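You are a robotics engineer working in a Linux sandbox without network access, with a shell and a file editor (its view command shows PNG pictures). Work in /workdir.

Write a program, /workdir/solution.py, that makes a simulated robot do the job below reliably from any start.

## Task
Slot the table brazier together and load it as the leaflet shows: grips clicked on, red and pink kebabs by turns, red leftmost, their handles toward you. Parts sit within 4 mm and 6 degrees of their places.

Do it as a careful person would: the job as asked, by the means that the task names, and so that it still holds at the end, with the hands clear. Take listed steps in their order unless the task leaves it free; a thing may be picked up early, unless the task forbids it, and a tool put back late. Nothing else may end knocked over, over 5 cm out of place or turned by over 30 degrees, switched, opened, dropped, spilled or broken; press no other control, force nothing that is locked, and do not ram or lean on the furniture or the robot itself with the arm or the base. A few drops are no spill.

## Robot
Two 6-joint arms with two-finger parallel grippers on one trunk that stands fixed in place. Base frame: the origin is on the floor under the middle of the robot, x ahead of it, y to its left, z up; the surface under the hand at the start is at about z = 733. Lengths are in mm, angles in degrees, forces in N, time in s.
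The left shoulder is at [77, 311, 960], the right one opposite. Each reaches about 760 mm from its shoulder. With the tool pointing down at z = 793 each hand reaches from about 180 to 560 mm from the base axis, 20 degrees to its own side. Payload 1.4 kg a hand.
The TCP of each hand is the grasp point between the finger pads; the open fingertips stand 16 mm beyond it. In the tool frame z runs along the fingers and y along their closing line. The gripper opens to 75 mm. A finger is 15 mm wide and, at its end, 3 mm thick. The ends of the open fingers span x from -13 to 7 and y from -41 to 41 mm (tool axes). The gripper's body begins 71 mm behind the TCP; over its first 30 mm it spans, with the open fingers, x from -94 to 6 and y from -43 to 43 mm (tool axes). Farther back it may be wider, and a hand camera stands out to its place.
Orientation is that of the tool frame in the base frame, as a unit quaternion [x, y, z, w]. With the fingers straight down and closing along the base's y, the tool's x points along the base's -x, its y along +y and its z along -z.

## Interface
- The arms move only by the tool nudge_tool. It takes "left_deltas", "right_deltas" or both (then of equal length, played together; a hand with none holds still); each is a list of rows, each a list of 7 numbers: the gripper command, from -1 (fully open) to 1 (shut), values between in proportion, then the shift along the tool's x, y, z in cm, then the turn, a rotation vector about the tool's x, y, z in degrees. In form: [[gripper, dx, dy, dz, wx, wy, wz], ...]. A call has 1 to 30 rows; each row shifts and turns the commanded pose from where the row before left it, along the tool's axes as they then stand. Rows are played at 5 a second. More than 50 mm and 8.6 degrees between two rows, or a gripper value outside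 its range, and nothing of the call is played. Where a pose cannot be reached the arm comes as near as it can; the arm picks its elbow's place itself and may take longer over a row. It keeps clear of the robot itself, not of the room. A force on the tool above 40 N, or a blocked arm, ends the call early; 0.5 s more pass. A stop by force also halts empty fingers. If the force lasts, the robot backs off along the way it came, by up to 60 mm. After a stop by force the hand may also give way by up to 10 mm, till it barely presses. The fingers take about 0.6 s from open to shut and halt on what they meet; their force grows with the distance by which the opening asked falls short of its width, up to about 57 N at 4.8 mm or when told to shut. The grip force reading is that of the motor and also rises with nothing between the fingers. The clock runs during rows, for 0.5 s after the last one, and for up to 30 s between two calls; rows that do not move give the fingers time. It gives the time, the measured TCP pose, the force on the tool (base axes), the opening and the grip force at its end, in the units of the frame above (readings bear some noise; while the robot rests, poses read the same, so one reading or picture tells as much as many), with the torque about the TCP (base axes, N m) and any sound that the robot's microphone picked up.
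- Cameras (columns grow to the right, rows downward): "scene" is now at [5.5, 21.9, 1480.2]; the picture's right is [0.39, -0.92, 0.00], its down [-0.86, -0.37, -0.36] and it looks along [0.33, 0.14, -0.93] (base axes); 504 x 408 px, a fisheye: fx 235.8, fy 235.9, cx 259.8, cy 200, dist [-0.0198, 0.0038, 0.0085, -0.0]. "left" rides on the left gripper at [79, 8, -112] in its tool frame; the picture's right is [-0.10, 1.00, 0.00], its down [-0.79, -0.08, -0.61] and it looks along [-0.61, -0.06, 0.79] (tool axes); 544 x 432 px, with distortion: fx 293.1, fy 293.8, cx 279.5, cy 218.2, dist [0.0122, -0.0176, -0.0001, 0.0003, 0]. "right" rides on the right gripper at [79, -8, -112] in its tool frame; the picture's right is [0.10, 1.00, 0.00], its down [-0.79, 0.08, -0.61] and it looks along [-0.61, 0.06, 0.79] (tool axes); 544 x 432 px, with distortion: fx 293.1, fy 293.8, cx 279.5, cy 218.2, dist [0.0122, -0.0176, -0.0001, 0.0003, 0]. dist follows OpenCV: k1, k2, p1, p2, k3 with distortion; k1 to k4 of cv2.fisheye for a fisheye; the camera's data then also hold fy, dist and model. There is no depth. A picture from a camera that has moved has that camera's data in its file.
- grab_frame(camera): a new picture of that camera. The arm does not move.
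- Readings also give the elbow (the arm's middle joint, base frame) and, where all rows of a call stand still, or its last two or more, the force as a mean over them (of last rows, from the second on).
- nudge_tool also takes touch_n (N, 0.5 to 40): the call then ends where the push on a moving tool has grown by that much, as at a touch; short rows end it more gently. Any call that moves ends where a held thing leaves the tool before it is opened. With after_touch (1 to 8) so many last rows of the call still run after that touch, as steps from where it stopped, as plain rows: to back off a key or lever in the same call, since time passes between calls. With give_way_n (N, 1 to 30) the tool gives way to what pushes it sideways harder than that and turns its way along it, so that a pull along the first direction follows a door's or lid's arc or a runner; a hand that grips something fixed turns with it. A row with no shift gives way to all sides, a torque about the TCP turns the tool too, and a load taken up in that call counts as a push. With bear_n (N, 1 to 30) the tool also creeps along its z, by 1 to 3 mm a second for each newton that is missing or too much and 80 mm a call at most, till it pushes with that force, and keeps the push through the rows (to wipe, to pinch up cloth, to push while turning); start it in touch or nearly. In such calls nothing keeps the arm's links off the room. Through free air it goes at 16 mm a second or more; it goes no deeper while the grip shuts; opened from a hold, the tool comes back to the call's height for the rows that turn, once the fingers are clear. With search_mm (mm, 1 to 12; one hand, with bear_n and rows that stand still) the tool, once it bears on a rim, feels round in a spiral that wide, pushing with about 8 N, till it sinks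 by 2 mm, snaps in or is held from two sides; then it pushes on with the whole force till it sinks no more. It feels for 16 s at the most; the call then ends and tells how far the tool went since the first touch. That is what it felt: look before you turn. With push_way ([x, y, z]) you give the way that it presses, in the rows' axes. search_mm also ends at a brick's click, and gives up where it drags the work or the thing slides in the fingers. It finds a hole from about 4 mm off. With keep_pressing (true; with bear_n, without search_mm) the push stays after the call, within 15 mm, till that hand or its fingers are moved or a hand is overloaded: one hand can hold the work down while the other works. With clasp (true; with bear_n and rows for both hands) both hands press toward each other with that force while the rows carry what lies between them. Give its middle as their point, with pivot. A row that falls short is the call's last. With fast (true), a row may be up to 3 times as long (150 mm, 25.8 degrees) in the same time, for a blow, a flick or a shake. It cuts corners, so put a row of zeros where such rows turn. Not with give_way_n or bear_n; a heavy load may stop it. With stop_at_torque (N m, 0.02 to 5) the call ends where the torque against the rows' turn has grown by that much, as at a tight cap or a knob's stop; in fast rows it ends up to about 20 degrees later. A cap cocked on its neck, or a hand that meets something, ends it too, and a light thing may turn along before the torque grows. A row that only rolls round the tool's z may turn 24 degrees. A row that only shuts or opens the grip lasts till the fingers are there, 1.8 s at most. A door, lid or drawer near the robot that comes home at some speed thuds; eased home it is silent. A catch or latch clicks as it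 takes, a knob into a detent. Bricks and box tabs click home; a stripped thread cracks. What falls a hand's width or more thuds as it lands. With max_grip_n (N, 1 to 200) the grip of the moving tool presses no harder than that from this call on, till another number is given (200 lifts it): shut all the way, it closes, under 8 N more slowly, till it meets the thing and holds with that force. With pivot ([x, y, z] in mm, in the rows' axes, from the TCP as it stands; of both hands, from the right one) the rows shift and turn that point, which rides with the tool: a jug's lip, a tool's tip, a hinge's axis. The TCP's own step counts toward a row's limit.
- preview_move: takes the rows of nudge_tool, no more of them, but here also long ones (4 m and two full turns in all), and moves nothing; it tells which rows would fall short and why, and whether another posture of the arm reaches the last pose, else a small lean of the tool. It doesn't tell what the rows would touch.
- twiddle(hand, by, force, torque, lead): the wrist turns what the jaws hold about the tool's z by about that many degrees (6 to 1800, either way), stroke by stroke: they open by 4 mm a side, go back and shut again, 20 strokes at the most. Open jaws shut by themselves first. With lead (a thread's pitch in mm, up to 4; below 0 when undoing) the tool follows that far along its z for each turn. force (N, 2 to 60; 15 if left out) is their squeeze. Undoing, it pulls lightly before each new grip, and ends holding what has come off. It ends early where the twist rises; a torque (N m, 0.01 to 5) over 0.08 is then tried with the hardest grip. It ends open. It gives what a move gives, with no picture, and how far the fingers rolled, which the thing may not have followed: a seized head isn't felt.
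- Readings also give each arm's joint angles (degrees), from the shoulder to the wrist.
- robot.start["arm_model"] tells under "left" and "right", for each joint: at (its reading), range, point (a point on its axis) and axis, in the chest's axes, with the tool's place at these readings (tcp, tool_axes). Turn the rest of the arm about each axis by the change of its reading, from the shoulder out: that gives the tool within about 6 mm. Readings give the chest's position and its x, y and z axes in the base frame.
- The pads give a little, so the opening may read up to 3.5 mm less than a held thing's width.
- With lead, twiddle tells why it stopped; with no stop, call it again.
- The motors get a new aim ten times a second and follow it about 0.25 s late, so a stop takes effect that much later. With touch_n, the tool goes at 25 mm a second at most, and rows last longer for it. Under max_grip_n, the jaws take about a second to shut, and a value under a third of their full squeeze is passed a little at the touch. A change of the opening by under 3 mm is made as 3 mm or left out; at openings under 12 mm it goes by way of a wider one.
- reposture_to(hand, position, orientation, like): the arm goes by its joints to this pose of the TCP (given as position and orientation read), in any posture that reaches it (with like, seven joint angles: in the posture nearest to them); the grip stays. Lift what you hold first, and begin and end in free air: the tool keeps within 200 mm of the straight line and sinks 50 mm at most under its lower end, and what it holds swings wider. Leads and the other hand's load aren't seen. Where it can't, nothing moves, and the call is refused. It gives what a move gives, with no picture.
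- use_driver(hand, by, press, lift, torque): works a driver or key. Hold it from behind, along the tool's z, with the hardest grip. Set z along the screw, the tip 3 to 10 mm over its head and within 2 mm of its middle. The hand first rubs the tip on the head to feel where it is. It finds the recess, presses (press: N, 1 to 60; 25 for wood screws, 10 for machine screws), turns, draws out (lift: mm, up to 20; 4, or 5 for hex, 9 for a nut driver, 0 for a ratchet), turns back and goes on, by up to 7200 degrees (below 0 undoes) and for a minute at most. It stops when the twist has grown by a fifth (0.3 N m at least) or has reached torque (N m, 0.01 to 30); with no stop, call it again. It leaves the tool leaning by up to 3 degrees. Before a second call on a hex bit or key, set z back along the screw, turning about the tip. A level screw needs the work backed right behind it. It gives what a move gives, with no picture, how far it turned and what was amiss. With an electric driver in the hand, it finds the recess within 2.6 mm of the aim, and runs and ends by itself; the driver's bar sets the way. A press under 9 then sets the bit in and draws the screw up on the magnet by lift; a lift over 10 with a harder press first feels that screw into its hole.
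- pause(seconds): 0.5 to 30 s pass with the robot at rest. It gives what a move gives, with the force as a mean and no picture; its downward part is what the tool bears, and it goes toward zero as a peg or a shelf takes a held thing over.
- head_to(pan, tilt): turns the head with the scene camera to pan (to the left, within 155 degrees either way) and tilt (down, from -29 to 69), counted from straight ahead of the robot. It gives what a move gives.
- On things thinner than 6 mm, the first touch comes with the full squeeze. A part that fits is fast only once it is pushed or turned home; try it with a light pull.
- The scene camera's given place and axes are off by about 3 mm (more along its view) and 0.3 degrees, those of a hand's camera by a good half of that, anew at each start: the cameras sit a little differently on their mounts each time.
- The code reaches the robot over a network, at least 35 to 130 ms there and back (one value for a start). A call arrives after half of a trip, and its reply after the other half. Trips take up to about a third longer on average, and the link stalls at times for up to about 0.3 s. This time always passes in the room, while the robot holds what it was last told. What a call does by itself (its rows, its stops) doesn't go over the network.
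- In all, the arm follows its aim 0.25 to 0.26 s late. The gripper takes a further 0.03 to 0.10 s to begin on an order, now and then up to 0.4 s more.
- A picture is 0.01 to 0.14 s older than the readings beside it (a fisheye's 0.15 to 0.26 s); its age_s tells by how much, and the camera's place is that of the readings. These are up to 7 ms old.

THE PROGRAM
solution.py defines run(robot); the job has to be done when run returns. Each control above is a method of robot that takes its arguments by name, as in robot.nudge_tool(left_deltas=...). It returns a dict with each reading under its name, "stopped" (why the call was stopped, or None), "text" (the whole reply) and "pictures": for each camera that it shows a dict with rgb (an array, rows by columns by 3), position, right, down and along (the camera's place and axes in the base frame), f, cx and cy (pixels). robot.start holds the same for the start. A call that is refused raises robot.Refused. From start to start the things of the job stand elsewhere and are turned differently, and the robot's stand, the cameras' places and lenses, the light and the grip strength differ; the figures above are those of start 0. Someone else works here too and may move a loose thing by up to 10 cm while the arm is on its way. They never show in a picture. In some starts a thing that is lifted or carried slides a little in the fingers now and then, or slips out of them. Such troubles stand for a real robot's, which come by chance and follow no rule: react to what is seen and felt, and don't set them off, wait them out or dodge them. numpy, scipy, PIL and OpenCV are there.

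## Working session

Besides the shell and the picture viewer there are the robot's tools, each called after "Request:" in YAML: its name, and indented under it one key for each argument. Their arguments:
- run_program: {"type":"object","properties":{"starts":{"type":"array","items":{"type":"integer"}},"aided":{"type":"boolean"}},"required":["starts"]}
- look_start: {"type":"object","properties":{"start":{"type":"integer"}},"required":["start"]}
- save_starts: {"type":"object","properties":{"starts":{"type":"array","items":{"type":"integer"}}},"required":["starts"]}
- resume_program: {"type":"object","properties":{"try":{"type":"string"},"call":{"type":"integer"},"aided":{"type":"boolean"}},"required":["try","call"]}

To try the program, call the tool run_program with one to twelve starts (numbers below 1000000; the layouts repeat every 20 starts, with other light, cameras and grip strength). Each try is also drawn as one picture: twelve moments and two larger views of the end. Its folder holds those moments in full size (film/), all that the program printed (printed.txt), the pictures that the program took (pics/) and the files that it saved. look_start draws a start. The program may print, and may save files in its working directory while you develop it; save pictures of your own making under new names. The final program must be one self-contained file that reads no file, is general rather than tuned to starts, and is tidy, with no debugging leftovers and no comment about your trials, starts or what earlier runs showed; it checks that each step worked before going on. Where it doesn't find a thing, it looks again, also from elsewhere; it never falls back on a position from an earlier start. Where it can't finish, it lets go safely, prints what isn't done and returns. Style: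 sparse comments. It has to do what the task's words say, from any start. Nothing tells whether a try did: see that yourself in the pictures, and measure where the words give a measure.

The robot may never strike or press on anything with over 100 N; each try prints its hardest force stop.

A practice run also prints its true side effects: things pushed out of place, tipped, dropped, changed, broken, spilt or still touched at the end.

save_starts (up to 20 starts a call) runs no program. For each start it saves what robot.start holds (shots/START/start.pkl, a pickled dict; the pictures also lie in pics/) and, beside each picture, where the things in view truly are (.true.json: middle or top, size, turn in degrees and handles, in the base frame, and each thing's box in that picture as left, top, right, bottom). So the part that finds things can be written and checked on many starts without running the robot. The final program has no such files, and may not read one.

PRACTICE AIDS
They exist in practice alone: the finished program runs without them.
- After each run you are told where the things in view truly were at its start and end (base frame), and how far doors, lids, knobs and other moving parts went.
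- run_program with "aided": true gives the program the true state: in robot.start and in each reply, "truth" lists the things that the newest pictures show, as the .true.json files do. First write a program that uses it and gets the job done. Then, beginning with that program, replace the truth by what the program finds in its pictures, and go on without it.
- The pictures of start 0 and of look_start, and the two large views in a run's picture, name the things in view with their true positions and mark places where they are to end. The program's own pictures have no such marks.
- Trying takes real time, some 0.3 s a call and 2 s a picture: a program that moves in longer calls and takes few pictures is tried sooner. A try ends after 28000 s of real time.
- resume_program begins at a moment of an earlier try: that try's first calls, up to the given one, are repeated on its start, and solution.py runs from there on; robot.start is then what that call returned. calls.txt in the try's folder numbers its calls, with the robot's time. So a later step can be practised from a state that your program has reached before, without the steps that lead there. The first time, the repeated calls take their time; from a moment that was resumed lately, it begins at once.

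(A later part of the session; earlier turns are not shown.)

```bash
cd /workdir; cat src/j_job.py
```

```text
from i_handling import *  # DEV


# ---------------------------------------------------------------- job

def stage(kind, spots, rise, entry, play, dip=0, hops=((0, 0),), halt=0, steps=(-3,), safe=4.5, turns=(0, 180),
          snap=False, on=None, rails=0):
    """One picture of the leaflet. The spots are in the frame of the base, whose x points to the robot's left.
    A part comes in from `rise` above its spot, meets its guides at `entry` and is within them `dip` lower; if it
    catches, it is tried a little aside, by each of the `hops`. It is aimed anew at the height `halt`, with the
    fingertips no lower than `rails` over the table, and goes on down by the heights in `steps`. It may be let go
    below `safe`, from where its weight takes it home, and is left with `play`."""
    return SimpleNamespace(**locals())


def notches(xs):
    return [shift(x, 0, FLOOR + SIDE_RISE + NOTCH + 1) @ turn("z", -90) for x in xs]


AROUND = ((0, 0), (0, 1.5), (0, -1.5), (2, 0), (-2, 0))
ACROSS = [(0, y) for y in (0, 0.7, -0.7, 1.4, -1.4, 0, 2.1, -2.1)]
STAGES = [
    stage("end_plate", [shift(x, 0, FLOOR) @ turn("z", 90) for x in (END_X, -END_X)], 55, 20,
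          (0.6, 0.5, 0.6, 1, 0.2, 0.3), 10, AROUND, safe=9),
    stage("side_plate", [shift(0, y, FLOOR + SIDE_RISE) for y in (SIDE_Y, -SIDE_Y)], 88, 65,
          (0.7, 0.7, 0.6, 1, 0.2, 0.3), 10, AROUND, 42, (24, 10, -3), 18),
    stage("grate", [shift(0, 0, FLOOR + LEDGE)], 100, 70, (9, 9, 0.6, 0.2, 0.2, 9), 10, halt=7),
    stage("briquette", [shift(x, 0, FLOOR + LEDGE + 18.8) for x in (68, -68)], 90, 12, (9, 9, 0.7, 2, 0.5, 9),
          halt=2, steps=(), safe=14, rails=FLOOR + LEDGE + 15),
    stage("grip", [shift(x, 0, FLOOR + TAB_TOP - 16) @ turn("z", 90) for x in (END_X, -END_X)], 50, 16,
          (1, 0.5, 1, 1, 1, 1), 5, ACROSS, safe=9.5, snap=True, on="end_plate"),
    stage("red_kebab", notches(NOTCHES[::-2]), 45, 8, (9, 1, 0.7, 3, 0.5, 0.7), steps=(-1.5,), turns=(0,)),
    stage("pink_kebab", notches(NOTCHES[-2::-2]), 45, 8, (9, 1, 0.7, 3, 0.5, 0.7), steps=(-1.5,), turns=(0,))]
# A skewer that is on edge is let go at a slant, from where it tips flat.
SLANTS = [shift(0, 1.6 * side, 5) @ turn("x", 21 * side) for side in (1, -1)]
PARTS = [stage.kind for stage in STAGES]
PASSING, GIVE_UP = 6.0, 7
SMALL = ("briquette", "grip")
MOVABLE = SMALL + ("grate",)
TROUBLES = (Setback, ArithmeticError, LookupError, ValueError)


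def by_air(kind, g):
    """Whether a thing held in this grasp goes straight to the other hand, rather than by way of the table."""
    return "plate" in kind or g.style == "ends"


def reach_cost(belief, bases):
    """How awkward the hardest seats are for each pose of the base, by grasps in which their parts can come."""
    bases, total = bases @ turn("z", 180 * (heading(bases) < 0)), 0
    for stage, spot in ((STAGES[1], 1), (STAGES[2], 0), (STAGES[5], 0), (STAGES[6], 0)):
        choices, names, best = grasps(stage.kind), belief.named(stage.kind), 8
        plain = choices.cost == 0
        for hand, angle in itertools.product(HANDS, stage.turns):
            usable = np.full(plain.sum(), stage.kind == "side_plate" or not names)
            for name in names:
                picks = grasps_at(hand, stage.kind, belief.pose(name))[plain]
                usable |= np.isfinite(rate(belief, hand, name, belief.pose(name), picks, 0, 4, 3.5))
            tools = (bases @ stage.spots[spot] @ turn("z", angle))[:, None] @ choices.pose[plain][usable]
            costs = awkwardness(belief, hand, tools, shift(z=stage.rise) @ tools, 4) + (hand == "right") * (spot == 1)
            best = np.minimum(best, costs.min(1, initial=8))
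        total = total + best ** 3
    return np.cbrt(total)


def floor_room(belief, names, poses, points):
    """For each pose, the least distance of its points from the footprints of the named things."""
    free = np.uint8(relief(belief, names) == 0)
    signed = cv2.distanceTransform(free, cv2.DIST_L2, 5) - cv2.distanceTransform(1 - free, cv2.DIST_L2, 5)
    return 2 * in_parts(lambda part: sample(signed, cells(carry(part, points))).min(1), poses)


def rim_room(belief, names, bases):
    """Room between the named things and the rim of the base, for each of its poses."""
    ring = np.array(rounded(150, 102.5, 10))
    rim = np.vstack([np.linspace(a, b, int(norm(a - b) / 14) + 1, False) for a, b in zip(ring, np.roll(ring, 1, 0))])
    return floor_room(belief, names, bases, np.c_[rim, np.zeros(len(rim))])


def plan_slide(belief, leeway):
    """Poses that slide the base past its neighbours till it lies across, with all its seats in reach.
    Parts that are easily moved may be in the way, at a price."""
    start, loose = belief.pose("base"), belief.named(*MOVABLE)
    askew = abs(wrap(heading(start) - 90, 180))
    if askew < 15.5 and reach_cost(belief, start[None])[0] < 2.8 + leeway:
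        return []
    axes = span(120, 8), span(128, 8), span(110 if askew > 40 else 20 + 5 * round(askew / 5), 5)
    dx, dy, angle = grid(*axes)
    poses = shift(dx, dy) @ start @ turn("z", angle)
    room = rim_room(belief, set(belief.things) - {"base", *loose}, poses)
    crowding = np.minimum(np.exp((14 - room) / 5), 1e4)
    spacing = np.array([rim_room(belief, [name], poses) for name in loose]).reshape(-1, len(poses))
    large = np.array([name == "grate" for name in loose])
    hindrance = crowding + (5 + 5 * large) @ ramp(spacing, 18, 8)
    index = np.arange(len(poses)).reshape([len(axis) for axis in axes])
    edges = []
    for step in list(itertools.product((-1, 0, 1), repeat=3))[14:]:
        a, b = (index[tuple(slice(max(s * k, 0), n + min(s * k, 0)) for k, n in zip(step, index.shape))].ravel()
                for s in (1, -1))
        edges.append((norm(np.array(step) * (8, 8, 12)) * (1 + (hindrance[a] + hindrance[b]) / 4), a, b))
    weight, a, b = np.concatenate(edges, 1)
    graph = coo_matrix((weight, (a.astype(int), b.astype(int))), (len(poses),) * 2)
    cost, before = dijkstra(graph, False, len(poses) // 2, return_predecessors=True)
    askew = np.abs(wrap(heading(poses) - 90, 180))
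    hemmed = (120 + 200 * large) @ ramp(spacing + 12 * large[:, None], 32, 20)
    cost += np.where(askew < 14, 60 * crowding + hemmed + 2 * askew, np.inf)
    cost += 5 * np.maximum(np.abs(poses[:, 0, 3] - 485) - 20, 0)
    goals = np.r_[np.argsort(cost)[:400], np.argsort(cost + 1e4 * (poses[:, 0, 3] > 495))[:400]]
    route = [goals[np.argmin(cost[goals] + 20 * np.maximum(reach_cost(belief, poses[goals]), 2) ** 3)]]
    while before[route[-1]] >= 0:
        route.append(before[route[-1]])
    note("slide", poses[route[0]][:2, 3], heading(poses[route[0]]), room[route[::-1]].round(), reach_cost(belief, poses[route[:1]]))  # DEV
    return list(poses[route[-2::-1]])


def blockers(belief, route):
    """The parts that the base would brush on its route, or hem in at the end."""
    rooms = {name: rim_room(belief, [name], np.array(route)) for name in belief.named(*MOVABLE) * bool(route)}
    return [name for name, room in rooms.items() if room.min() < 8 or room[-1] < 20 * (name != "grate")]


class Job(Handler):
    """Works through the leaflet."""

    def __init__(self, robot):
        super().__init__(robot)
        self.setbacks, self.slides, self.route, self.relayed = 0, 0, [], []

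    def slide_base(self, route):
        """Pinches the rim of the base and slides it along the first part of the route."""
        B, choices, route = self.belief, grasps("base"), route[:9]
        costs = np.array([[rate(B, hand, "base", T, choices) for T in [B.pose("base")] + route]
                          for hand in HANDS]).max(1) + choices.cost
        move = to_vector(inv(B.pose("base")) @ route[-1])
        push = unit(np.r_[move[:2], 130 * move[5] * DEG])
        costs += np.abs(130 * push[2] - choices.pose[:, 0, 3] * push[1] + choices.pose[:, 1, 3] * push[0]) / 50
        if not np.isfinite(costs.min()):
            if len(route) == 1:
                raise Setback("no hold on the base")
            return self.slide_base(route[:len(route) // 2])
        k, best = np.unravel_index(costs.argmin(), costs.shape)
        hand, g = HANDS[k], choices[best]
        self.seize(hand, "base", g)
        local = inv(B.pose("base")) @ B.pose(hand)
        try:
            for T in route:
                if self.glide(hand, T @ local, 45):
                    raise Setback("the base is stuck")
            self.settle(hand, T @ local, 1.5, 5)
            note("slid", to_vector(inv(T) @ B.pose("base")), self.trim[hand])  # DEV
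        finally:
            self.let_go(hand, "base")
            T = B.pose("base")
            B.put("base", "base", shift(*T[:2, 3], TABLE) @ turn("z", heading(T)), [5, 5, 0.4, 0.1, 0.1, 2.5])
        self.glide(hand, shift(z=60) @ B.pose(hand))
        self.confirm("base", hand, "scene")

    def places(self, stage):
        """The ways in which a part may sit in the first free spot of a stage."""
        facing = turn("z", 0 if heading(self.belief.pose("base")) > 0 else 180)
        taken = {place.spot: name for name, place in self.placed.items()}
        slants = SLANTS if stage.kind in map(KINDS.get, self.belief.on_edge - set(self.placed)) else [np.eye(4)]
        for k, spot in enumerate(stage.spots):
            if (stage.kind, k) not in taken:
                on = taken.get((stage.on, k), "base")
                pose = (facing if on == "base" else inv(self.placed[on].pose) @ facing) @ spot
                return [SimpleNamespace(stage=stage, on=on, pose=pose @ turn("z", angle), spot=(stage.kind, k),
                                        slant=slant) for angle in stage.turns for slant in slants]
        return []

    def strays(self):
        """The parts that lie loose on or in the brazier."""
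        B = self.belief
        loose = [name for name in B.named(*PARTS) if name not in self.placed and B.things[name].parent not in HANDS]
        points = {name: carry(B.relative(name, "base")[0], B.shape(name).skin) for name in loose}
        return [name for name in loose if (np.abs(points[name][:, :2]) < (140, 92)).all(1).any()]

    def is_free(self, place):
        path = shift(z=np.arange(0, place.stage.rise, 5)) @ self.belief.pose(place.on) @ place.pose
        return distance_to(self.belief, self.strays(), carry(path, SHAPES[place.stage.kind].skin), 5).min() > 4

    def seat_costs(self, hand, name, places, choices, **limits):
        B, costs = self.belief, np.full((len(places), len(choices)), np.inf)
        usable = np.isin(choices.style, ("flat", "edge"))
        held = choices[usable]
        held.pose = held.held
        for row, place in zip(costs, places * int(usable.any())):
            T = shift(z=9 * bool(place.stage.rails)) @ B.pose(place.on) @ place.pose @ place.slant
            row[usable] = rate(B, hand, name, T, held, place.stage.rise, **limits)
            if len(place.stage.hops) > 1:
                # Pushed by a hand that leans much, a part locks in its guides.
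                row[usable] += (tilt(T @ held.pose) / 39) ** 10
        return costs

    def onward_costs(self, name, places):
        """For each hand and grasp: the cost of seating the thing, and of doing so or else passing it on."""
        choices, onward = grasps(KINDS[name]), {}
        direct = {hand: self.seat_costs(hand, name, places, choices).min(0) for hand in HANDS}
        for hand in HANDS:
            theirs, costs = direct[OTHER[hand]], direct[hand].copy()
            theirs = np.where(theirs <= np.sort(theirs)[5], theirs, np.inf)
            for k in np.flatnonzero((choices.style == "flat") & (costs > 2 * PASSING)):
                g = choices[k]
                taken = taking_costs(hand, g, inv(g.held), choices, theirs) if by_air(KINDS[name], g) else theirs
                costs[k] = min(costs[k], 2 * PASSING + min(taken.min(), theirs.min() + 15))
            onward[hand] = costs + choices.cost
        return direct, onward

    def pick_costs(self, hand, name, T):
        """The grasps on a thing at T, and their costs. After setbacks, tighter ones count and chance has a say."""
        choices = grasps_at(hand, self.belief.things[name].kind, T)
        gaps = [gap(pose, choices.pose) for side, thing, pose in self.missed if (side, thing) == (hand, name)]
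        misses = sum((far < 10) & (angle < 12) for far, angle in gaps)
        chance = self.rng.uniform(0, 0.7 * self.setbacks, len(choices)) + 3 * misses ** 2
        chance[straddles(self.belief, self.belief.named("tray", "base"), T @ choices.pose, choices.opening)] = np.inf
        margin = max(2.5 - 0.7 * self.setbacks, 0.3)
        return choices, rate(self.belief, hand, name, T, choices, 0, margin, 2 * margin - 3) + choices.cost + chance

    def choose(self, names, places):
        """The hand, thing and grasp that begin the easiest way to one of the places."""
        B, options, kind = self.belief, [], places[0].stage.kind
        direct, onward = self.onward_costs(names[0], places)
        for name, hand in itertools.product(names, HANDS):
            choices, first = self.pick_costs(hand, name, B.pose(name))
            first += burden(B, name, names)
            options += [(cost + seat, True, hand, name, g) for cost, seat, g in zip(first, direct[hand], choices)]
            options += [(cost + PASSING * (1 if by_air(kind, g) else 4), not by_air(kind, g), hand, name, g)
                        for cost, g in zip(first, choices)]
        best, choice = np.inf, None
        for cost, final, hand, name, g in sorted(options, key=lambda option: option[0]):
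            if not final and cost + onward[OTHER[hand]].min() < best:
                cost += taking_costs(hand, g, inv(g.held), grasps(kind), onward[OTHER[hand]]).min()
            elif not final:
                continue
            if cost < best:
                best, choice = cost, (hand, name, g)
        if choice is None:
            raise Setback(f"no way to take a {kind} to its place")
        note("choose", choice[:2], choice[2].style, to_vector(choice[2].pose), round(best, 1))  # DEV
        return choice

    def actual_grasp(self, hand, name):
        grasp = np.array([self.grasp[hand]], GRASP).view(np.recarray)
        grasp.held[0] = inv(self.belief.relative(name, hand)[0])
        return grasp

    def free_spots(self, hand, name, worth=lambda poses: 0):
        """Poses on free parts of the table in which the hand can leave the thing, the best first."""
        B, shape, g = self.belief, self.belief.shape(name), self.actual_grasp(hand, name)[0]
        rest = np.eye(4) if g.style == "flat" else self.origin[name]
        rest = shift(*-carry(rest, [shape.middle])[0]) @ rest
        low, high = B.fence + (230, -250)
        x, y, angle = self.rng.uniform((B.front, low, 0), (560, high, 360), (20000, 3)).T
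        poses = grounded(shape, shift(x, y) @ turn("z", angle) @ rest)
        skin = shape.skin[::len(shape.skin) // 60 + 1]
        room = floor_room(B, set(B.things) - {name}, poses, skin)
        poses, room = poses[room > 12], room[room > 12]
        points = carry(poses, skin)
        free = ((points[..., :2] > (B.front + 12, low)) & (points[..., 1:2] < high)).all((1, 2))
        for T in self.route:
            swept = inside(SHAPES["base"], carry(inv(T), points[free] * (1, 1, 0) + (TABLE + 6) * UP)).min(1)
            free[free] = swept > (28 if KINDS[name] in SMALL else 14)
        poses, room = poses[free], room[free]
        costs = awkwardness(B, hand, poses @ g.held, shift(z=60) @ poses @ g.held)
        costs += (KINDS[name] in SMALL) * np.maximum(32 - room, 0) / 5
        poses, costs = poses[np.isfinite(costs)][:1200], costs[np.isfinite(costs)][:1200]
        if not len(poses):
            return []
        costs += worth(poses) + np.abs(poses[:, 1, 3]) / 150 + self.rng.uniform(0, 1, len(costs))
        roomy = (T for T in poses[np.argsort(costs)[:250]]
                 if clearance(B, hand, T @ g.held, g.opening, (name, OTHER[hand]), {}, sink=20) > 9)
        return list(itertools.islice(roomy, 30))

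    def relay(self, hand, name, places):
        """Sets the thing down where either hand can take it anew and reach its place."""
        B, shape = self.belief, self.belief.shape(name)
        direct, onward = self.onward_costs(name, places)
        for h, (k, g) in itertools.product(HANDS, enumerate(grasps(KINDS[name]))):
            if by_air(KINDS[name], g):
                direct[h][k] = PASSING + taking_costs(h, g, inv(g.held), grasps(KINDS[name]), onward[OTHER[h]]).min()
            direct[h][k] = min(direct[h][k], 40)

        def worth(poses):
            rests, best = np.array([settled(shape, T) for T in poses]), 99
            for h in HANDS:
                choices = grasps_at(h, KINDS[name], rests[0])
                usable = np.isfinite(choices.cost)
                tools = rests[:, None] @ choices.pose[usable]
                costs = awkwardness(B, h, tools, shift(z=50) @ tools) + (choices.cost + direct[h])[usable]
                best = np.minimum(best, costs.min(1))
            return best

        spots = self.free_spots(hand, name, worth)
        costs = [min((self.pick_costs(h, name, settled(shape, T))[1] + direct[h]).min() for h in HANDS) for T in spots]
        if not np.isfinite(costs).any():
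            raise Setback(f"no spot to leave {name} for another grasp")
        note("relay", to_vector(spots[np.argmin(costs)]), np.round(costs[:8], 1), min(costs))  # DEV
        self.lower(hand, name, spots[np.argmin(costs + np.arange(len(costs)) / 20)])

    def carry_on(self, hand, name, due):
        """Seats the held thing or, if this grasp can't or its place is not ready for it, passes it on."""
        kind = KINDS[name]
        places = self.places(next(stage for stage in STAGES if stage.kind == kind))
        costs = self.seat_costs(hand, name, places, self.actual_grasp(hand, name), least=0, tightest=-3)[:, 0]
        note("put", name, hand, places[0].spot, costs.round(1))  # DEV
        ready = kind == due.kind and self.is_free(places[0])
        if ready and costs.min() > 1.5 * PASSING and by_air(kind, self.grasp[hand]):
            meeting = self.meeting(hand, name, grasps(kind), self.onward_costs(name, places)[1][OTHER[hand]])
            if meeting:
                return self.hand_over(hand, name, *meeting)
            self.setbacks += 1
        if ready and np.isfinite(costs.min()):
            return self.put(hand, name, places[costs.argmin()])
        self.relayed.append(name)
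        self.setbacks += self.relayed.count(name) > 3
        if "plate" in kind:
            return self.lower(hand, name, self.origin[name])
        return self.relay(hand, name, places)

    def clear_away(self, name):
        """Picks up a thing that is in the way."""
        if KINDS[name] == "grip" and name not in self.inspected:
            self.inspect(name)
        T = self.belief.pose(name)
        options = [(cost, hand, g) for hand in HANDS for g, cost in zip(*self.pick_costs(hand, name, T))]
        cost, hand, g = min(options, key=lambda option: option[0])
        if not np.isfinite(cost):
            raise Setback(f"no way to move {name} aside")
        self.pick(hand, name, g)

    def at_hand(self, kind):
        """The parts of a kind that are still to be placed and whose poses are known well."""
        return [name for name in self.belief.named(kind) if name not in self.placed
                and (kind != "end_plate" or name in self.inspected)]

    def fetch(self, places):
        """Picks up a part for the places; what lies loose in the brazier comes first."""
        kind = places[0].stage.kind
        for name in self.strays():
            if KINDS[name] != kind:
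                return self.clear_away(name)
        if not self.at_hand(kind):
            for name in set(self.belief.named(kind)) - set(self.placed):
                self.forget(name)
            self.search(kind)
        if not self.at_hand(kind):
            raise Setback(f"no {kind} found")
        for name in sorted(set(self.at_hand(kind)) - self.inspected) * (kind == "grip"):
            self.inspect(name)
        names = self.at_hand(kind)
        urgent = [name for name in names if name in self.strays() or name in self.belief.on_edge]
        self.pick(*self.choose(urgent or names, places))

    def sits(self, name):
        misfit = self.misfit(name, self.placed[name]) if name in self.belief.things else np.full(6, 99)
        return norm(misfit[:3]) < 3.2 and norm(misfit[3:]) < 5 and name not in self.belief.on_edge

    def reconsider(self, name):
        """Settles by pictures from two sides whether a part is off its place or only seemed to be."""
        B, place, shots = self.belief, self.placed[name], []
        B.loosen(name, [2] * 6, shift(*centre(B, name)))
        B.loosen(name, lengthwise(name, 4))
        for _ in range(2):
            self.glance(carry(B.pose(name), B.shape(name).corners), shots, (230, 330))
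        seated = copy.deepcopy(B)
        seated.on_edge.discard(name)
        seated.put(name, KINDS[name], B.relative(place.on, "base")[0] @ place.pose, [0.6] * 6, "base")
        seated.loosen(name, lengthwise(name, 5))
        trials = [(recall(seated, shots, name) + 0.04, seated), (max(recall(B, shots, name), 0.6), B)]
        note("reconsider", name, [round(t[0], 2) for t in trials], self.misfit(name, place))  # DEV
        adopt_best(B, trials)

    def reopen(self):
        """Counts the parts that do not sit in their places as not placed."""
        for name in list(self.placed):
            if name in self.belief.things and not self.sits(name):
                self.reconsider(name)
            if not self.sits(name):
                print(f"{name} does not sit right")
                del self.placed[name]

    def check(self):
        """Looks the finished brazier over from two sides, and from more till all the skewers have been measured."""
        B, shots, names = self.belief, [], self.belief.named("grip", "red_kebab", "pink_kebab")
        for name in self.placed:
            B.loosen(name, [0.7] * 6, shift(*centre(B, name)))
            B.loosen(name, lengthwise(name, 5))
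        for k in range(5):
            unsure = [name for name in names if k < 2 or B.spread(name, "base")[0] > 1]
            points = [carry(B.pose(name), B.shape(name).corners) for name in unsure]
            if unsure and self.glance(np.vstack(points), shots, (280, 380)):
                for name in unsure:
                    found = track(B, self.view, name, self.slack(name))
                    note("check", name, round(found.seen), round(found.quality, 2), self.misfit(name, self.placed[name]), B.spread(name, "base")[:1])  # DEV
                    if found.seen > 15 and found.quality < 0.4:
                        raise Lost(name)
        self.reopen()

    def step(self):
        """Makes the next move. Returns whether the job is done."""
        B = self.belief
        if "base" not in B.things or not self.calibrated:
            self.search(*COUNTS)
            return False
        self.reopen()
        holding = [(hand, name) for hand in HANDS for name in B.held(hand)]
        if not holding:
            self.route = [] if self.placed else plan_slide(B, 1.0 * self.slides)
        due = next(filter(self.places, STAGES), None)
        if holding:
            self.carry_on(*holding[0], due)
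        elif blockers(B, self.route):
            self.clear_away(blockers(B, self.route)[0])
        elif self.route:
            self.slides += 1
            self.slide_base(self.route)
        elif due:
            self.fetch(self.places(due))
        else:
            self.check()
            return not any(map(self.places, STAGES))
        return False

    def back_off(self):
        """Ends all pressing and lifts low hands clear."""
        B = self.belief
        for hand in HANDS:
            self.trim[hand] = np.zeros(6)
            if B.pressing[hand]:
                self.bear(hand, 0.0)
            if not B.held(hand) and not self.asked[hand]:
                self.jaws(hand, B.opening[hand] + 16)
            if B.pose(hand)[2, 3] < TALLEST or clearance(B, hand, B.pose(hand), ignore=[OTHER[hand]]) < 10:
                rising = shift(z=[50, 35, 20, 0]) @ B.pose(hand)
                self.glide(hand, rising[np.argmax(B.solve(hand, rising)[1] > 0)], 50)

    def recover(self, setback):
        """Looks at everything anew, and more closely at a thing that fell or was lost from sight."""
        B, name, shots = self.belief, getattr(setback, "name", None), []
        self.back_off()
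        dropped = sorted(set(self.fallen) - set(self.placed))
        self.search()
        for other in dropped:
            self.find_fallen(other)
        if name not in B.things:
            return
        if KINDS[name] == "grip":
            self.inspected.discard(name)
        parent = B.things[name].parent
        if parent in HANDS:
            return self.find_in_hand(parent, name)
        for _ in range(2):
            if self.glance(carry(B.pose(name), B.shape(name).corners), shots, (250, 350)):
                found = track(B, self.view, name, ([10, 10, 6, 6, 6, 8], shift(*centre(B, name))))
                if shows(found) and found.quality > 0.65:
                    return
        if name != "base":
            self.give_up_on(name)
            self.find_fallen(name)
        elif not self.placed:
            self.forget(name)

    def set_down(self, hand, name):
        """Leaves the held thing on a free spot, or else on whatever lies right below it."""
        B, spots = self.belief, self.free_spots(hand, name)[:3]
        spots.insert(0 if "plate" in name else 3, self.origin[name])
        for T in spots:
            with contextlib.suppress(*TROUBLES):
                if B.held(hand):
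                    self.lower(hand, name, T)
        if B.held(hand):
            drops = shift(z=-np.arange(0, 400, 2.0))
            points = carry(drops @ B.pose(name), B.shape(name).skin)
            room = np.minimum(distance_to(B, set(B.things) - {name}, points, 5), points[..., 2] - TABLE).min(1)
            self.glide(hand, drops[np.argmax(room < 1)] @ B.pose(hand), 40, contact=True)
            self.let_go(hand, name)
            self.glide(hand, shift(z=60) @ B.pose(hand))

    def retire(self):
        """Sets down whatever is still held and takes the hands away."""
        for hand in HANDS:
            with contextlib.suppress(*TROUBLES):
                self.back_off()
            for name in self.belief.held(hand):
                with contextlib.suppress(*TROUBLES):
                    self.set_down(hand, name)
            with contextlib.suppress(*TROUBLES):
                self.park(hand)

    def work(self):
        setback, furthest, moves = None, 0, 0
        while self.setbacks <= GIVE_UP and moves < 45:
            try:
                if setback:
                    self.recover(setback)
                setback = None
                if self.step():
                    break
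            except TROUBLES as trouble:
                note(__import__("traceback").format_exc())  # DEV
                print(f"setback: {trouble}")
                setback, self.setbacks = trouble, self.setbacks + 1
            moves += 1
            if len(self.placed) > furthest:
                furthest, self.setbacks, moves = len(self.placed), 0, 0
        self.retire()
        left = [name for name, kind in KINDS.items() if kind in PARTS and name not in self.placed]
        print("not done: " + ", ".join(left) if left else "the brazier is assembled and loaded")


def run(robot):
    Job(robot).work()
```

```bash
cd /workdir; cat src/g_looking.py; cat src/d_vision.py
```

```text
from f_motion import *  # DEV
def note(*words): pass  # DEV


# ---------------------------------------------------------------- looking

LANDMARKS = ("base", "grate", "briquette", "end_plate", "side_plate", "grip", "tray", "red_kebab", "pink_kebab")


def centre(belief, name):
    return carry(belief.pose(name), [belief.shape(name).middle])[0]


def viewpoints(belief, hand, targets, distances, rng, count=500):
    """Random tool poses from which the hand's camera sees one of the points past the fingers."""
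    targets = np.atleast_2d(targets)
    targets = targets[rng.integers(len(targets), size=count)]
    way = targets - shoulder(hand)
    joints = np.zeros((count, 6))
    joints[:, 0] = np.arctan2(way[:, 1], way[:, 0]) / DEG
    joints[:, 3:] = rng.uniform((25, -45, -105), (105, 45, 105), (count, 3))
    tools = forward(hand, joints)
    rays = unit(np.c_[rng.uniform(-0.38, -0.1, count), rng.uniform(-0.2, 0.2, count), np.ones(count)])
    seen = CAMERA_PLACE[hand] + rays * rng.uniform(*distances, (count, 1))
    tools[:, :3, 3] = targets - np.einsum("nij,nj->ni", tools[:, :3, :3], seen)
    joints, spare = belief.solve(hand, tools)
    return joints[spare > 6]


def doubt_after(belief, view, names, H, root):
    """Log volume of the uncertainty of H x that a picture of these things would leave."""
    information = np.eye(root.shape[1])
    E = visible_edges(belief, view, names)
    if E is not None:
        J = np.einsum("nk,nkr->nr", E.across, linearise(belief, view, E, root)[1])
        information += (J.T * E.count * np.where(norm(E.contrast) > 0, 0.5, 0.15) / E.sigma ** 2) @ J
    A = H @ root
    return np.linalg.slogdet(A @ np.linalg.solve(information, A.T) + 0.04 * np.eye(len(H)))[1] / 2


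class Watcher(Rig):
    """Keeps the belief true to the pictures."""

    def __init__(self, robot):
        super().__init__(robot)
        self.rng, self.calibrated = np.random.default_rng(0), set()

    def slack(self, name):
        """How a thing may have moved unnoticed, and about which pose."""
        seated = self.belief.things[name].parent
        return ([2, 2, 3, 2, 2, 2] if seated else [6, 6, 0.3, 0.3, 0.3, 4]), shift(*centre(self.belief, name))

    def explain(self, view, focus=(), extra=3):
        """Fits the things in focus and a few others. Returns the fits by name, and how well they agree."""
        B, names = self.belief, self.belief.named(*LANDMARKS)
        E = visible_edges(B, view, names)
        weight = np.zeros(len(names)) if E is None else np.bincount(
            E.owner, E.count * np.where(norm(E.contrast) > 0, 1, 0.3), len(names))
        others = [names[k] for k in np.argsort(-weight) if weight[k] > 6 and names[k] not in focus]
        anchors = [name for name in others if B.things[name].parent not in HANDS]
        if anchors and B.spread(view.key, anchors[0])[3:].max() > 1.0:
            fit(B, view, anchors[:6])
        fits = {name: track(B, view, name) for name in others[:extra]}
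        fits.update({name: track(B, view, name, self.slack(name)) for name in focus})
        telling = [(f.quality, f.seen) for name, f in fits.items() if B.things[name].parent != view.camera]
        quality, seen = np.array(telling + [(0.75, 5)]).T
        return fits, quality @ seen / seen.sum()

    def observe(self, camera, focus=(), extra=3):
        """Takes a picture and explains it, if need be by an error of the arms. Returns the fits by name."""
        self.view = self.picture(camera)
        B, view = self.belief, self.view
        if camera in HANDS and not B.held(camera) and B.spread(view.key, camera)[1] > 0.12:
            fit(B, view, [camera])
        before = copy.deepcopy(B)
        fits, agreement = self.explain(view, focus, extra)
        arms = {camera, *(B.things[name].parent for name in focus)} & self.calibrated
        for size in (0.25, 1.0) * bool(arms):
            if agreement < 0.72:
                best = copy.deepcopy(vars(B))
                vars(B).update(copy.deepcopy(vars(before)))
                for hand in arms:
                    B.doubt_arm(hand, size)
                refits, better = self.explain(view, focus, extra)
                note("doubt", arms, round(agreement, 2), round(better, 2), better > max(agreement + 0.08, 0.7), size, *[B.value(h, "quirk") for h in arms])  # DEV
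                if better > max(agreement + 0.08, 0.7):
                    fits, agreement = refits, better
                    for found in fits.values():
                        found.moved = True
                else:
                    vars(B).update(best)
        return fits

    def aim_camera(self, hand, targets, names, H, distances=(230, 330), margin=35.0, tries=14):
        """Takes the hand to where a picture of the named things tells most about H x."""
        B = self.belief
        joints = viewpoints(B, hand, targets, distances, self.rng)[:90]
        if len(joints):
            joints = joints[clearance(B, hand, B.true_tool(hand, joints), reach=margin + 5) >= margin][:tries]
        variance, axes = np.linalg.eigh(B.P)
        root, here, costs = axes * np.sqrt(np.maximum(variance, 0)), B.joints[hand], []
        for candidate in joints:
            B.joints[hand] = candidate
            costs.append(doubt_after(B, self.lens[hand], names, H, root) + 0.25 * effort(hand, here, candidate))
        B.joints[hand] = here
        for k in np.argsort(costs)[:3]:
            if plan_path(B, hand, joints[k], 0.75 * margin) is not None:
                self.travel(hand, joints[k], 0.75 * margin)
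                return True
        return False

    def calibrate(self, hand, views=6):
        """Learns how the arm's readings err, from views of the things on its side of the table."""
        B = self.belief
        names = B.named(*LANDMARKS)
        targets = [centre(B, n) for n in names if (centre(B, n)[1] - 30) * SIDE[hand] > -120]
        H = np.vstack([np.eye(len(B.x))[B.blocks[hand, part]] / np.c_[ARM_ERRORS[part]] * 6
                       for part in ("zero", "sag", "stand")])
        for k in range(views):
            wary = B.spread(hand)[3:].max() > 1.0
            if self.aim_camera(hand, targets, names, H, (330, 400) if wary else (230, 340), 80 if wary else 45):
                self.observe(hand, extra=6)
        self.park(hand)


COUNTS = dict(leaflet=1, tray=1, base=1, grate=1, rack=1, side_plate=2, red_kebab=3, pink_kebab=3, briquette=2, grip=2,
              end_plate=2)
KINDS = {kind + (str(k + 1) if count > 1 else ""): kind for kind, count in COUNTS.items() for k in range(count)}
TALLEST = TABLE + 132


class Finder(Watcher):
    """Finds the things that the belief lacks."""

    def __init__(self, robot):
        super().__init__(robot)
        self.inspected, self.origin, self.fallen = set(), {}, {}

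    def missing(self, *kinds):
        return [name for name, kind in KINDS.items() if kind in kinds and name not in self.belief.things]

    def forget(self, name):
        self.belief.things.pop(name, None)
        self.belief.on_edge.discard(name)
        self.inspected.discard(name)

    def give_up_on(self, name):
        """Keeps only a note of where the thing was last."""
        self.fallen[name] = self.belief.pose(name)
        self.forget(name)

    def overview(self, pan):
        self.take(self.robot.head_to(pan=pan, tilt=58))
        B = self.belief
        self.view = self.picture("scene")
        for name in B.named("base", "tray"):
            track(B, self.view, name, ([45, 45, 0.3, 0.2, 0.2, 10], shift(*centre(B, name))))
        shot, spots = Snapshot(B, self.view), table_spots(150, TABLE)
        if not B.things:
            B.front = np.percentile(spots[shot.lookup(shot.like, spots, channel=WOOD) > 0.6, 0], 1) - 8
        for name in B.named("grate", "briquette", "grip", "red_kebab", "pink_kebab", "end_plate"):
            if B.things[name].parent is None and is_gone(B, shot, name):
                self.forget(name)
        note("fills", *FILLS); FILLS.clear()  # DEV
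        return shot

    def glance(self, points, shots, distances, steep=0.8):
        """Adds a picture of the points by a free hand, from a side that the earlier ones were not taken from."""
        B, options, target = self.belief, [], points.mean(0)
        seen = unit(np.array([B.mounts["scene"][:3, 3]] + [shot.pose[:3, 3] for shot in shots]) - target)
        for hand in [hand for hand in HANDS if not B.held(hand) and target[1] * SIDE[hand] > -150]:
            lens, joints = self.lens[hand], viewpoints(B, hand, target, distances, self.rng, 800)[:200]
            if len(joints):
                tools = B.true_tool(hand, joints)
                cameras = tools @ B.mounts[hand]
                uv = lens.project(carry(inv(cameras), points))
                shown = (lens.inside(uv, 15) > sample(silhouette(B, lens, B.pose(lens.key), [hand], 8), uv)).mean(1)
                ways = unit(cameras[:, :3, 3] - target)
                novelty = np.minimum(np.arccos((ways @ seen.T).max(1)) / DEG, 25)
                costs = 2 * effort(hand, B.joints[hand], joints) - novelty - 80 * shown - target[1] * SIDE[hand] / 10
                costs += 12 * np.maximum(steep - ways[:, 2], 0) / (1 - steep)
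                clear = clearance(B, hand, tools, ignore=[OTHER[hand]]) > 30
                options += [(cost, hand, j) for cost, j in zip(costs[clear], joints[clear])]
        for _, hand, joints in sorted(options, key=lambda option: option[0])[:5]:
            if not B.held(OTHER[hand]):
                self.park(OTHER[hand])
            if plan_path(B, hand, joints) is not None:
                self.travel(hand, joints)
                self.observe(hand, extra=4)
                shots.append(Snapshot(B, self.view))
                return True
        return False

    def spot_all(self, shot):
        for name, kind in KINDS.items():
            if name not in self.belief.things and kind != "end_plate":
                spot(self.belief, shot, name, "racked_sides" if kind == "rack" else kind, self.rng)

    def find_end_plates(self, overview):
        """These may stand, lie or lean, also on one another; it takes several views to tell."""
        B, names, shots = self.belief, self.missing("end_plate"), []
        spots = table_spots(B.front + 20, TABLE + 40)
        dark = overview.lookup(cv2.erode(overview.evidence(B), square(3)), spots, channel=DARK) > 0.5
        if dark.sum() < 15:
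            dark = norm(spots - centre(B, "rack") - (130, 0, 0)) < 120
        for views in (4, 3):
            for name in names:
                self.forget(name)
            for _ in range(views):
                self.glance(self.rng.choice(spots[dark], 60), shots, (300, 420))
            agreement = place_end_plates(B, shots or [overview], names, self.rng)
            note("end plates", agreement); TRIALS.clear()  # DEV
            if min(agreement.values()) > 0.42:
                break
        self.inspected |= {name for name in names if agreement[name] > 0.33}

    def inspect(self, name):
        """Settles from near whether a grip stands or lies, and which side its pocket is on."""
        B, shots = self.belief, []
        for _ in range(3):
            if not self.glance(carry(B.pose(name), B.shape(name).corners), shots, (190, 250)):
                break
            if len(shots) > 1 and settle_grip(B, shots, name):
                note("pocket", name, GRIPS)  # DEV
                return self.inspected.add(name)
            note("unsure", name, GRIPS)  # DEV
        raise Lost(name)

    @contextlib.contextmanager
    def keeping_high(self):
        """Parks the hands, and from then on keeps them above whatever may stand on the table unseen."""
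        B = self.belief
        try:
            B.floor = TABLE if B.things else TALLEST
            for hand in HANDS:
                self.park(hand)
            B.floor = TALLEST
            yield
        finally:
            B.floor = TABLE

    def find_fallen(self, name):
        """Looks from above around where a thing was last, and where the head's camera has since taken it to be.
        It may have landed on anything, in any pose."""
        B, kind = self.belief, KINDS[name]
        guesses = [self.fallen[name]] + [B.pose(name)] if name in B.things else [self.fallen[name]]
        last, guess = (carry(T, [SHAPES[kind].middle])[0] for T in (guesses[0], guesses[-1]))
        likely, shots = guesses[1:], []
        if name in self.origin and norm((self.origin[name] - guesses[0])[:2, 3]) < 100:
            likely.append(self.origin[name])
        with self.keeping_high():
            self.shut_free_hands()
            for near, views in ((guess if norm(guess - last) < 400 else last, 3), (last, 2)):
                self.forget(name)
                for _ in range(views):
                    points = np.c_[circle(SHAPES[kind].radius / 2 + 60, 12, *near[:2]), [TABLE + 40] * 12]
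                    self.glance(points, shots, (280, 380), 0.93)
                agreement = place_leaning(B, shots, name, kind, self.rng, near, likely) if shots else 0
                note("fallen", name, near, len(shots), *[f"{to_vector(T).round()} {a:.2f}" for T, a in TRIALS]); TRIALS.clear()  # DEV
                if agreement > 0.66 - 0.03 * len(shots):
                    if kind in ON_EDGE:
                        settle_blade(B, shots, name, 0)
                    note("on edge", B.on_edge)  # DEV
                    return self.inspected.update([name] * (kind == "end_plate"))
        self.forget(name)

    def search(self, *kinds):
        """Looks over the table by the head's camera, and for missing things of these kinds also by the hands'."""
        B, plain = self.belief, set(kinds) - {"end_plate"}
        with self.keeping_high():
            for pan in (0, 25, -25):
                if pan == 0 or self.missing(*plain):
                    shots = [self.overview(pan)]
                    self.spot_all(shots[0])
            if "tray" in B.things and "rack" in B.things:
                B.fence = np.array([min(B.pose("tray")[1, 3] - 380, -600), B.pose("rack")[1, 3] + 450])
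            for hand in sorted(set(HANDS) - self.calibrated, reverse=True):
                self.calibrate(hand)
                self.calibrated.add(hand)
            if self.missing(*kinds):
                self.shut_free_hands()
            for y, x in zip(*grid((330, 0, -330), (320, 600))):
                if self.missing(*plain) and self.glance(np.c_[circle(120, 12, x, y), [TABLE] * 12], shots, (360, 440)):
                    self.spot_all(shots.pop())
            if self.missing(*set(kinds) - plain):
                self.find_end_plates(shots[0])

    def shut_free_hands(self):
        for hand in HANDS:
            if not self.belief.held(hand):
                self.jaws(hand, 4)
from c_belief import *  # DEV


# ---------------------------------------------------------------- vision

TO_RGB = np.array([[1, 1, 1], [2 / 3, -1 / 3, -1 / 3], [1 / 3, 1 / 3, -2 / 3]])
TO_COLOUR = np.linalg.inv(TO_RGB)
# Brightness, hue and saturation, weighted so that shadows count for little.
METRIC = np.array([[0.8, 0, 0], [0, 4.5, 0.8], [0, -2.25, 1.6]])
TO_FEATURE = (TO_COLOUR @ METRIC).astype(np.float32)


def sample(image, uv):
    flat = np.asarray(uv, np.float32).reshape(-1, 2)
    maps = np.pad(flat, ((0, -len(flat) % 1024), (0, 0))).reshape(-1, 1024, 2)
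    out = cv2.remap(image, maps, None, cv2.INTER_LINEAR, borderMode=cv2.BORDER_REPLICATE)
    return out.reshape(-1, *image.shape[2:])[:len(flat)].reshape(uv.shape[:-1] + image.shape[2:])


class View:
    """One picture with its lens."""

    def __init__(self, camera, picture):
        self.camera, self.key = camera, (camera, "mount")
        self.rgb = np.ascontiguousarray(picture["rgb"], np.float32)
        self.log = np.log(self.rgb + 8)
        self.features = self.log @ TO_FEATURE
        self.size = np.array(self.rgb.shape[1::-1])
        self.focal = np.array([picture["f"], picture.get("fy", picture["f"])], float)
        self.centre = np.array([picture["cx"], picture["cy"]], float)
        self.dist = np.r_[picture.get("dist", []), np.zeros(5)]
        self.fisheye = "fish" in str(picture.get("model"))

    def project(self, X):
        """Pixels of points given in the camera's frame."""
        k = self.dist
        if self.fisheye:
            r = np.maximum(norm(X[..., :2]), 1e-6)
            t = np.minimum(np.arctan2(r, X[..., 2]), 1.5)
            xy = X[..., :2] * (t * (1 + k[0] * t ** 2 + k[1] * t ** 4 + k[2] * t ** 6 + k[3] * t ** 8) / r)[..., None]
        else:
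            x, y = np.moveaxis(np.clip(X[..., :2] / np.maximum(X[..., 2:], 1e-3), -50, 50), -1, 0)
            r = np.minimum(x * x + y * y, 2)
            f = 1 + k[0] * r + k[1] * r ** 2 + k[4] * r ** 3
            xy = np.stack([x * f + 2 * k[2] * x * y + k[3] * (r + 2 * x * x),
                           y * f + 2 * k[3] * x * y + k[2] * (r + 2 * y * y)], -1)
        return xy * self.focal + self.centre

    def inside(self, uv, border=5):
        return ((uv > border) & (uv < self.size - 1 - border)).all(-1)


def cast(belief, camera, eye, points, skip=(), grow=1.5):
    """For rays from the eye through the points: where each enters and leaves each solid (1 is the point)."""
    names = [n for n in list(belief.things) + list(HANDS) if n not in skip]
    S = belief.solids(names)
    pad = np.repeat(np.where(np.isin(S.owners, HANDS), grow, -0.3), S.counts)
    room = (pad - S.planes @ np.r_[eye, 1]).astype(np.float32)
    slope = (points - eye).astype(np.float32) @ S.planes[:, :3].T.astype(np.float32)
    t = room / np.where(np.abs(slope) < 1e-6, np.float32(1e-6), slope)
    enter = np.maximum.reduceat(np.where(slope <= -1e-6, t, np.float32(-1e6)), S.starts, 1)
    leave = np.minimum.reduceat(np.where(slope > -1e-6, t, np.float32(1e6)), S.starts, 1)
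    hit = (enter < leave) & (leave > 0)
    if camera in HANDS:
        hit[:, np.flatnonzero(S.owners == camera)[belief.shape(camera).body:]] = False
    return np.where(hit, enter, np.inf), leave, S


def behind_arms(belief, camera, eye, points):
    balls = np.vstack([arm_spheres(hand, belief.pose(hand)) for hand in HANDS if hand != camera]) - eye
    rays = unit(points - eye)
    along = np.clip(rays @ balls.T, 0, norm(points - eye)[:, None])
    return (norm(along[..., None] * rays[:, None] - balls) < np.resize(ARM_RADII, len(balls))).any(1)


def visible_edges(belief, view, names):
    """Points on the things' edges that the camera should see, with the contrast expected across each."""
    if not names:
        return None
    C = belief.pose(view.key)
    eye, rows = C[:3, 3], []
    for k, name in enumerate(names):
        T, s = belief.pose(name), belief.shape(name).samples
        X = carry(T, s[:, :3])
        along, n1, n2 = (s[:, i:i + 3] @ T[:3, :3].T for i in (3, 6, 9))
        ray, scale = unit(eye - X), view.focal[0] / norm(eye - X)
        f1, f2 = (n1 * ray).sum(1), (n2 * ray).sum(1)
        crease = (f1 > 0) & (f2 > 0)
        keep = np.where(crease, np.minimum(f1 * s[:, 12], f2 * s[:, 13]) * scale > 3, np.maximum(f1, f2) > 0)
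        keep &= view.inside(view.project(carry(inv(C), X))) & (np.abs((along * ray).sum(1)) < 0.97)
        rows.append(np.c_[s, X, along, n1 + n2, scale, crease, np.full(len(s), k)][keep])
    rows = np.vstack(rows)
    if not len(rows):
        return None
    X, owner = rows[:, 17:20], rows[:, 28].astype(int)
    enter, leave, S = cast(belief, view.camera, eye, X)
    depth = norm(X - eye)[:, None]
    own = S.owners == np.array(names)[owner][:, None]
    ahead = (enter - 1) * depth < -1.0
    blocking = ahead & ~(own & (((1 - leave) * depth < 1) & ((leave - enter) * depth < 8)
                                | np.isin(S.owners, HANDS)))
    behind = np.where(ahead | (own & ((enter - 1) * depth < 5)), np.inf, enter)
    to_table = (TABLE - eye[2]) / np.minimum(X[:, 2] - eye[2], -1e-6)
    foot = eye + (X - eye) * to_table[:, None]
    ground = np.where((np.abs(foot[:, 0] - 530) < 320) & (np.abs(foot[:, 1]) < 650), WOOD, ANY)
    backdrop = np.where(behind.min(1) < to_table, S.colours[behind.argmin(1)], ground)
    colour = rows[:, 15].astype(int)
    contrast = (COLOURS[backdrop] - COLOURS[colour]) @ METRIC
    contrast[(rows[:, 27] > 0) | (backdrop == ANY) | (colour == ANY) | (norm(contrast) < 0.4)] = 0
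    keep = ~blocking.any(1) & ~behind_arms(belief, view.camera, eye, X)
    if not keep.any():
        return None
    rows, X, owner = rows[keep], X[keep], owner[keep]
    uv = view.project(carry(inv(C), X))
    tangent = view.project(carry(inv(C), X + rows[:, 20:23])) - uv
    across = unit(tangent)[:, ::-1] * (1, -1)
    across *= np.where(((view.project(carry(inv(C), X + rows[:, 23:26])) - uv) * across).sum(1) < 0, -1, 1)[:, None]
    pixels = norm(tangent) * rows[:, 14]
    line = np.unique(owner * 10000 + rows[:, 16], return_inverse=True)[1]
    length = np.bincount(line, pixels)[line]
    count = pixels / length * np.minimum(length / 10, np.sqrt(length / 10))
    return SimpleNamespace(names=names, owner=owner, local=rows[:, :3], across=across, contrast=contrast[keep], uv=uv,
                           count=count, sigma=np.hypot(0.4, rows[:, 16] % 1 * 10 * rows[:, 26]), bare=keep.mean())


def linearise(belief, view, E, basis):
    """Pixels of the edge points, and their derivatives along the columns of a basis of the state."""
    C, camera = belief.locate(view.key)
    uv, D = np.zeros((len(E.owner), 2)), np.zeros((len(E.owner), 2, basis.shape[1]))
    for k, name in enumerate(E.names):
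        mine = E.owner == k
        if mine.any():
            T, G = belief.locate(name)
            X = carry(inv(C) @ T, E.local[mine])
            twist = adjoint(inv(C)) @ (G - camera) @ basis
            uv[mine] = view.project(X)
            lens = np.stack([view.project(X + 0.1 * e) - uv[mine] for e in np.eye(3)], -1) * 10
            D[mine] = lens @ (twist[:3] + DEG * np.cross(twist[3:].T, X[:, None]).transpose(0, 2, 1))
    return uv, D


def rough_matches(view, E, uv, D):
    """Annealed random search for steps that lay the edges on the picture's; the best few that differ."""
    rng = np.random.default_rng(0)
    _, reach, axes = np.linalg.svd(D.reshape(-1, D.shape[2]) / np.sqrt(len(uv)), full_matrices=False)
    if reach[0] < 1.0:
        return np.zeros((1, D.shape[2]))
    axes, reach = axes[reach > 0.5][:8], reach[reach > 0.5][:8]
    weight = E.count * np.where(norm(E.contrast) > 0, 1, 0.6)
    pick = np.searchsorted(np.cumsum(weight), (np.arange(200) + 0.5) * weight.sum() / 200)
    pick, times = np.unique(pick, return_counts=True)
    weight = times / 200 * min(weight.sum(), 40) * 1.5
    move = (D[pick] @ axes.T).astype(np.float32).reshape(-1, len(axes))
    signed, way = norm(E.contrast[pick]) > 0, (unit(E.contrast[pick]) / 0.35).astype(np.float32)
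    scale = float(np.clip(reach[0] / 3, 1.3, 7))
    z = rng.normal(size=(int(np.clip(60 * np.prod(1 + reach / scale), 400, 9000)), len(axes))) * 1.25
    z[0] = 0
    while True:
        soft = cv2.GaussianBlur(view.features, (0, 0), scale * 0.55)
        at = uv[pick].astype(np.float32) + (z.astype(np.float32) @ move.T).reshape(len(z), -1, 2)
        off = (E.across[pick] * scale).astype(np.float32)
        step = sample(soft, at + off) - sample(soft, at - off)
        fit = np.tanh(np.where(signed, np.einsum("pnc,nc->pn", step, way),
                               np.sqrt(np.einsum("pnc,pnc->pn", step, step)) / 0.35))
        z = z[np.argsort(0.35 * (z ** 2).sum(1) - fit @ weight)]
        best = []
        while len(z) and len(best) < 30:
            best.append(z[0])
            z = z[norm((z - z[0]) * reach) > (2.0 if scale == 1 else 0.8 * scale)]
        if scale == 1:
            return np.array(best[:4]) @ axes
        scale = max(scale / 1.45, 1)
        z = np.repeat(best, 8 + 120 // np.arange(2, len(best) + 2), 0)
        z = np.vstack([best, z + rng.normal(size=z.shape) * np.minimum(scale / reach / 2, 0.6)])


def find_peaks(view, E, uv):
    """Offsets and strengths of the picture's edges across each model edge."""
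    t = np.arange(-6, 6.01, 0.5)
    along = E.across[:, ::-1] * (1, -1)
    at = uv[:, None] + t[:, None] * E.across[:, None]
    profile = sum(sample(view.rgb, at + s * along[:, None]) for s in (-1.5, -0.5, 0.5, 1.5)) / 4
    slope = (profile[:, 3:] - profile[:, :-3]) / (profile.mean(1, keepdims=True) + 12) @ TO_FEATURE
    signed = (norm(E.contrast) > 0)[:, None]
    r = np.where(signed, (slope * unit(E.contrast)[:, None]).sum(2), norm(slope))
    a, b, c = r[:, :-2], r[:, 1:-1], r[:, 2:]
    offset = t[1:-4] + 0.75 + 0.25 * (a - c) / np.minimum(a - 2 * b + c, -1e-6)
    strength = np.clip((b - np.where(signed, 0.04, 0.07)) / np.maximum(0.15, 0.7 * b.max(1, keepdims=True)), 0, 1)
    peak = (b > a) & (b >= c)
    return np.where(peak, offset, 99), np.where(peak, strength, 0)


def refine(belief, view, E, start, basis, z):
    """Robust least squares from one rough match."""
    for widths in ((1.8, 1.5, 1.3), (1.3, 1.1, 1.0), (1.0, 0.9, 0.9)):
        belief.x = start + basis @ z
        if widths[0] > 1.5:
            E = visible_edges(belief, view, E.names) or E
        uv, D = linearise(belief, view, E, basis)
        J = np.einsum("nk,nkr->nr", E.across, D)
        offset, strength = find_peaks(view, E, uv)
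        origin, index = z, np.arange(len(uv))
        for width in widths:
            miss = offset - (J @ (z - origin))[:, None]
            match = strength / (1 + (miss / (width * E.sigma[:, None] / 0.6)) ** 2) ** 2
            best = match.argmax(1)
            weight = match[index, best] * E.count / E.sigma ** 2
            information = np.eye(len(z)) + (J.T * weight) @ J
            z = np.linalg.solve(information, (J.T * weight) @ (offset[index, best] + J @ origin))
    agree = (np.minimum(2 * strength, 1) * (np.abs(miss) < 2 * E.sigma[:, None])).max(1)
    share = E.count * np.where(norm(E.contrast) > 0, 1, 0.5)
    close = (agree + match[index, best]) @ share / share.sum() / 2
    return SimpleNamespace(z=z, spread=np.linalg.inv(information), seen=E.count.sum(), close=close,
                           quality=agree @ share / share.sum())


def fit(belief, view, names, least=0.55):
    """Lays the things' edges on the picture and updates the belief if they agree."""
    E = visible_edges(belief, view, names)
    if E is None or E.count.sum() < 3:
        return SimpleNamespace(ok=False, moved=False, seen=0.0, quality=0.0, step=0.0)
    H = np.vstack([belief.relative(name, view.key)[1] for name in names])
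    variance, axes = np.linalg.eigh(H @ belief.P @ H.T)
    basis = belief.P @ H.T @ (axes[:, variance > 1e-6] / np.sqrt(variance[variance > 1e-6]))
    start, seen = belief.x.copy(), E.count.sum()
    matches = rough_matches(view, E, *linearise(belief, view, E, basis))
    modes = [refine(belief, view, E, start, basis, z) for z in matches]
    score = np.array([min(10 + 1.5 * seen, 70) * m.close * min(m.seen / seen, 1) ** 0.3 - m.z @ m.z / 2 for m in modes])
    best, odds = modes[score.argmax()], np.exp(score - score.max())
    best.step, best.moved, best.bare = norm(best.z), False, E.bare
    best.ok = best.quality > least and best.step < 6.5
    belief.x = start + basis @ best.z * best.ok
    if best.ok:
        doubt = sum(p * np.outer(m.z - best.z, m.z - best.z) for p, m in zip(odds / odds.sum(), modes))
        belief.P -= basis @ (np.eye(len(best.z)) - best.spread - doubt) @ basis.T
    return best


def track(belief, view, name, slack=None):
    """Fits a thing where it is believed to be and, if enough of it shows and agrees badly, with more freedom."""
    before = belief.x.copy(), belief.P.copy()
    tight = fit(belief, view, [name])
    if slack is None or tight.seen < 8 or tight.bare < 0.2 or tight.quality > 0.78:
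        return tight
    after = belief.x, belief.P
    belief.x, belief.P = before
    belief.loosen(name, *slack)
    loose = fit(belief, view, [name])
    if loose.ok and loose.quality > tight.quality + 0.1 and loose.seen > 0.6 * tight.seen:
        loose.moved = True
        return loose
    belief.x, belief.P = after
    return tight
```

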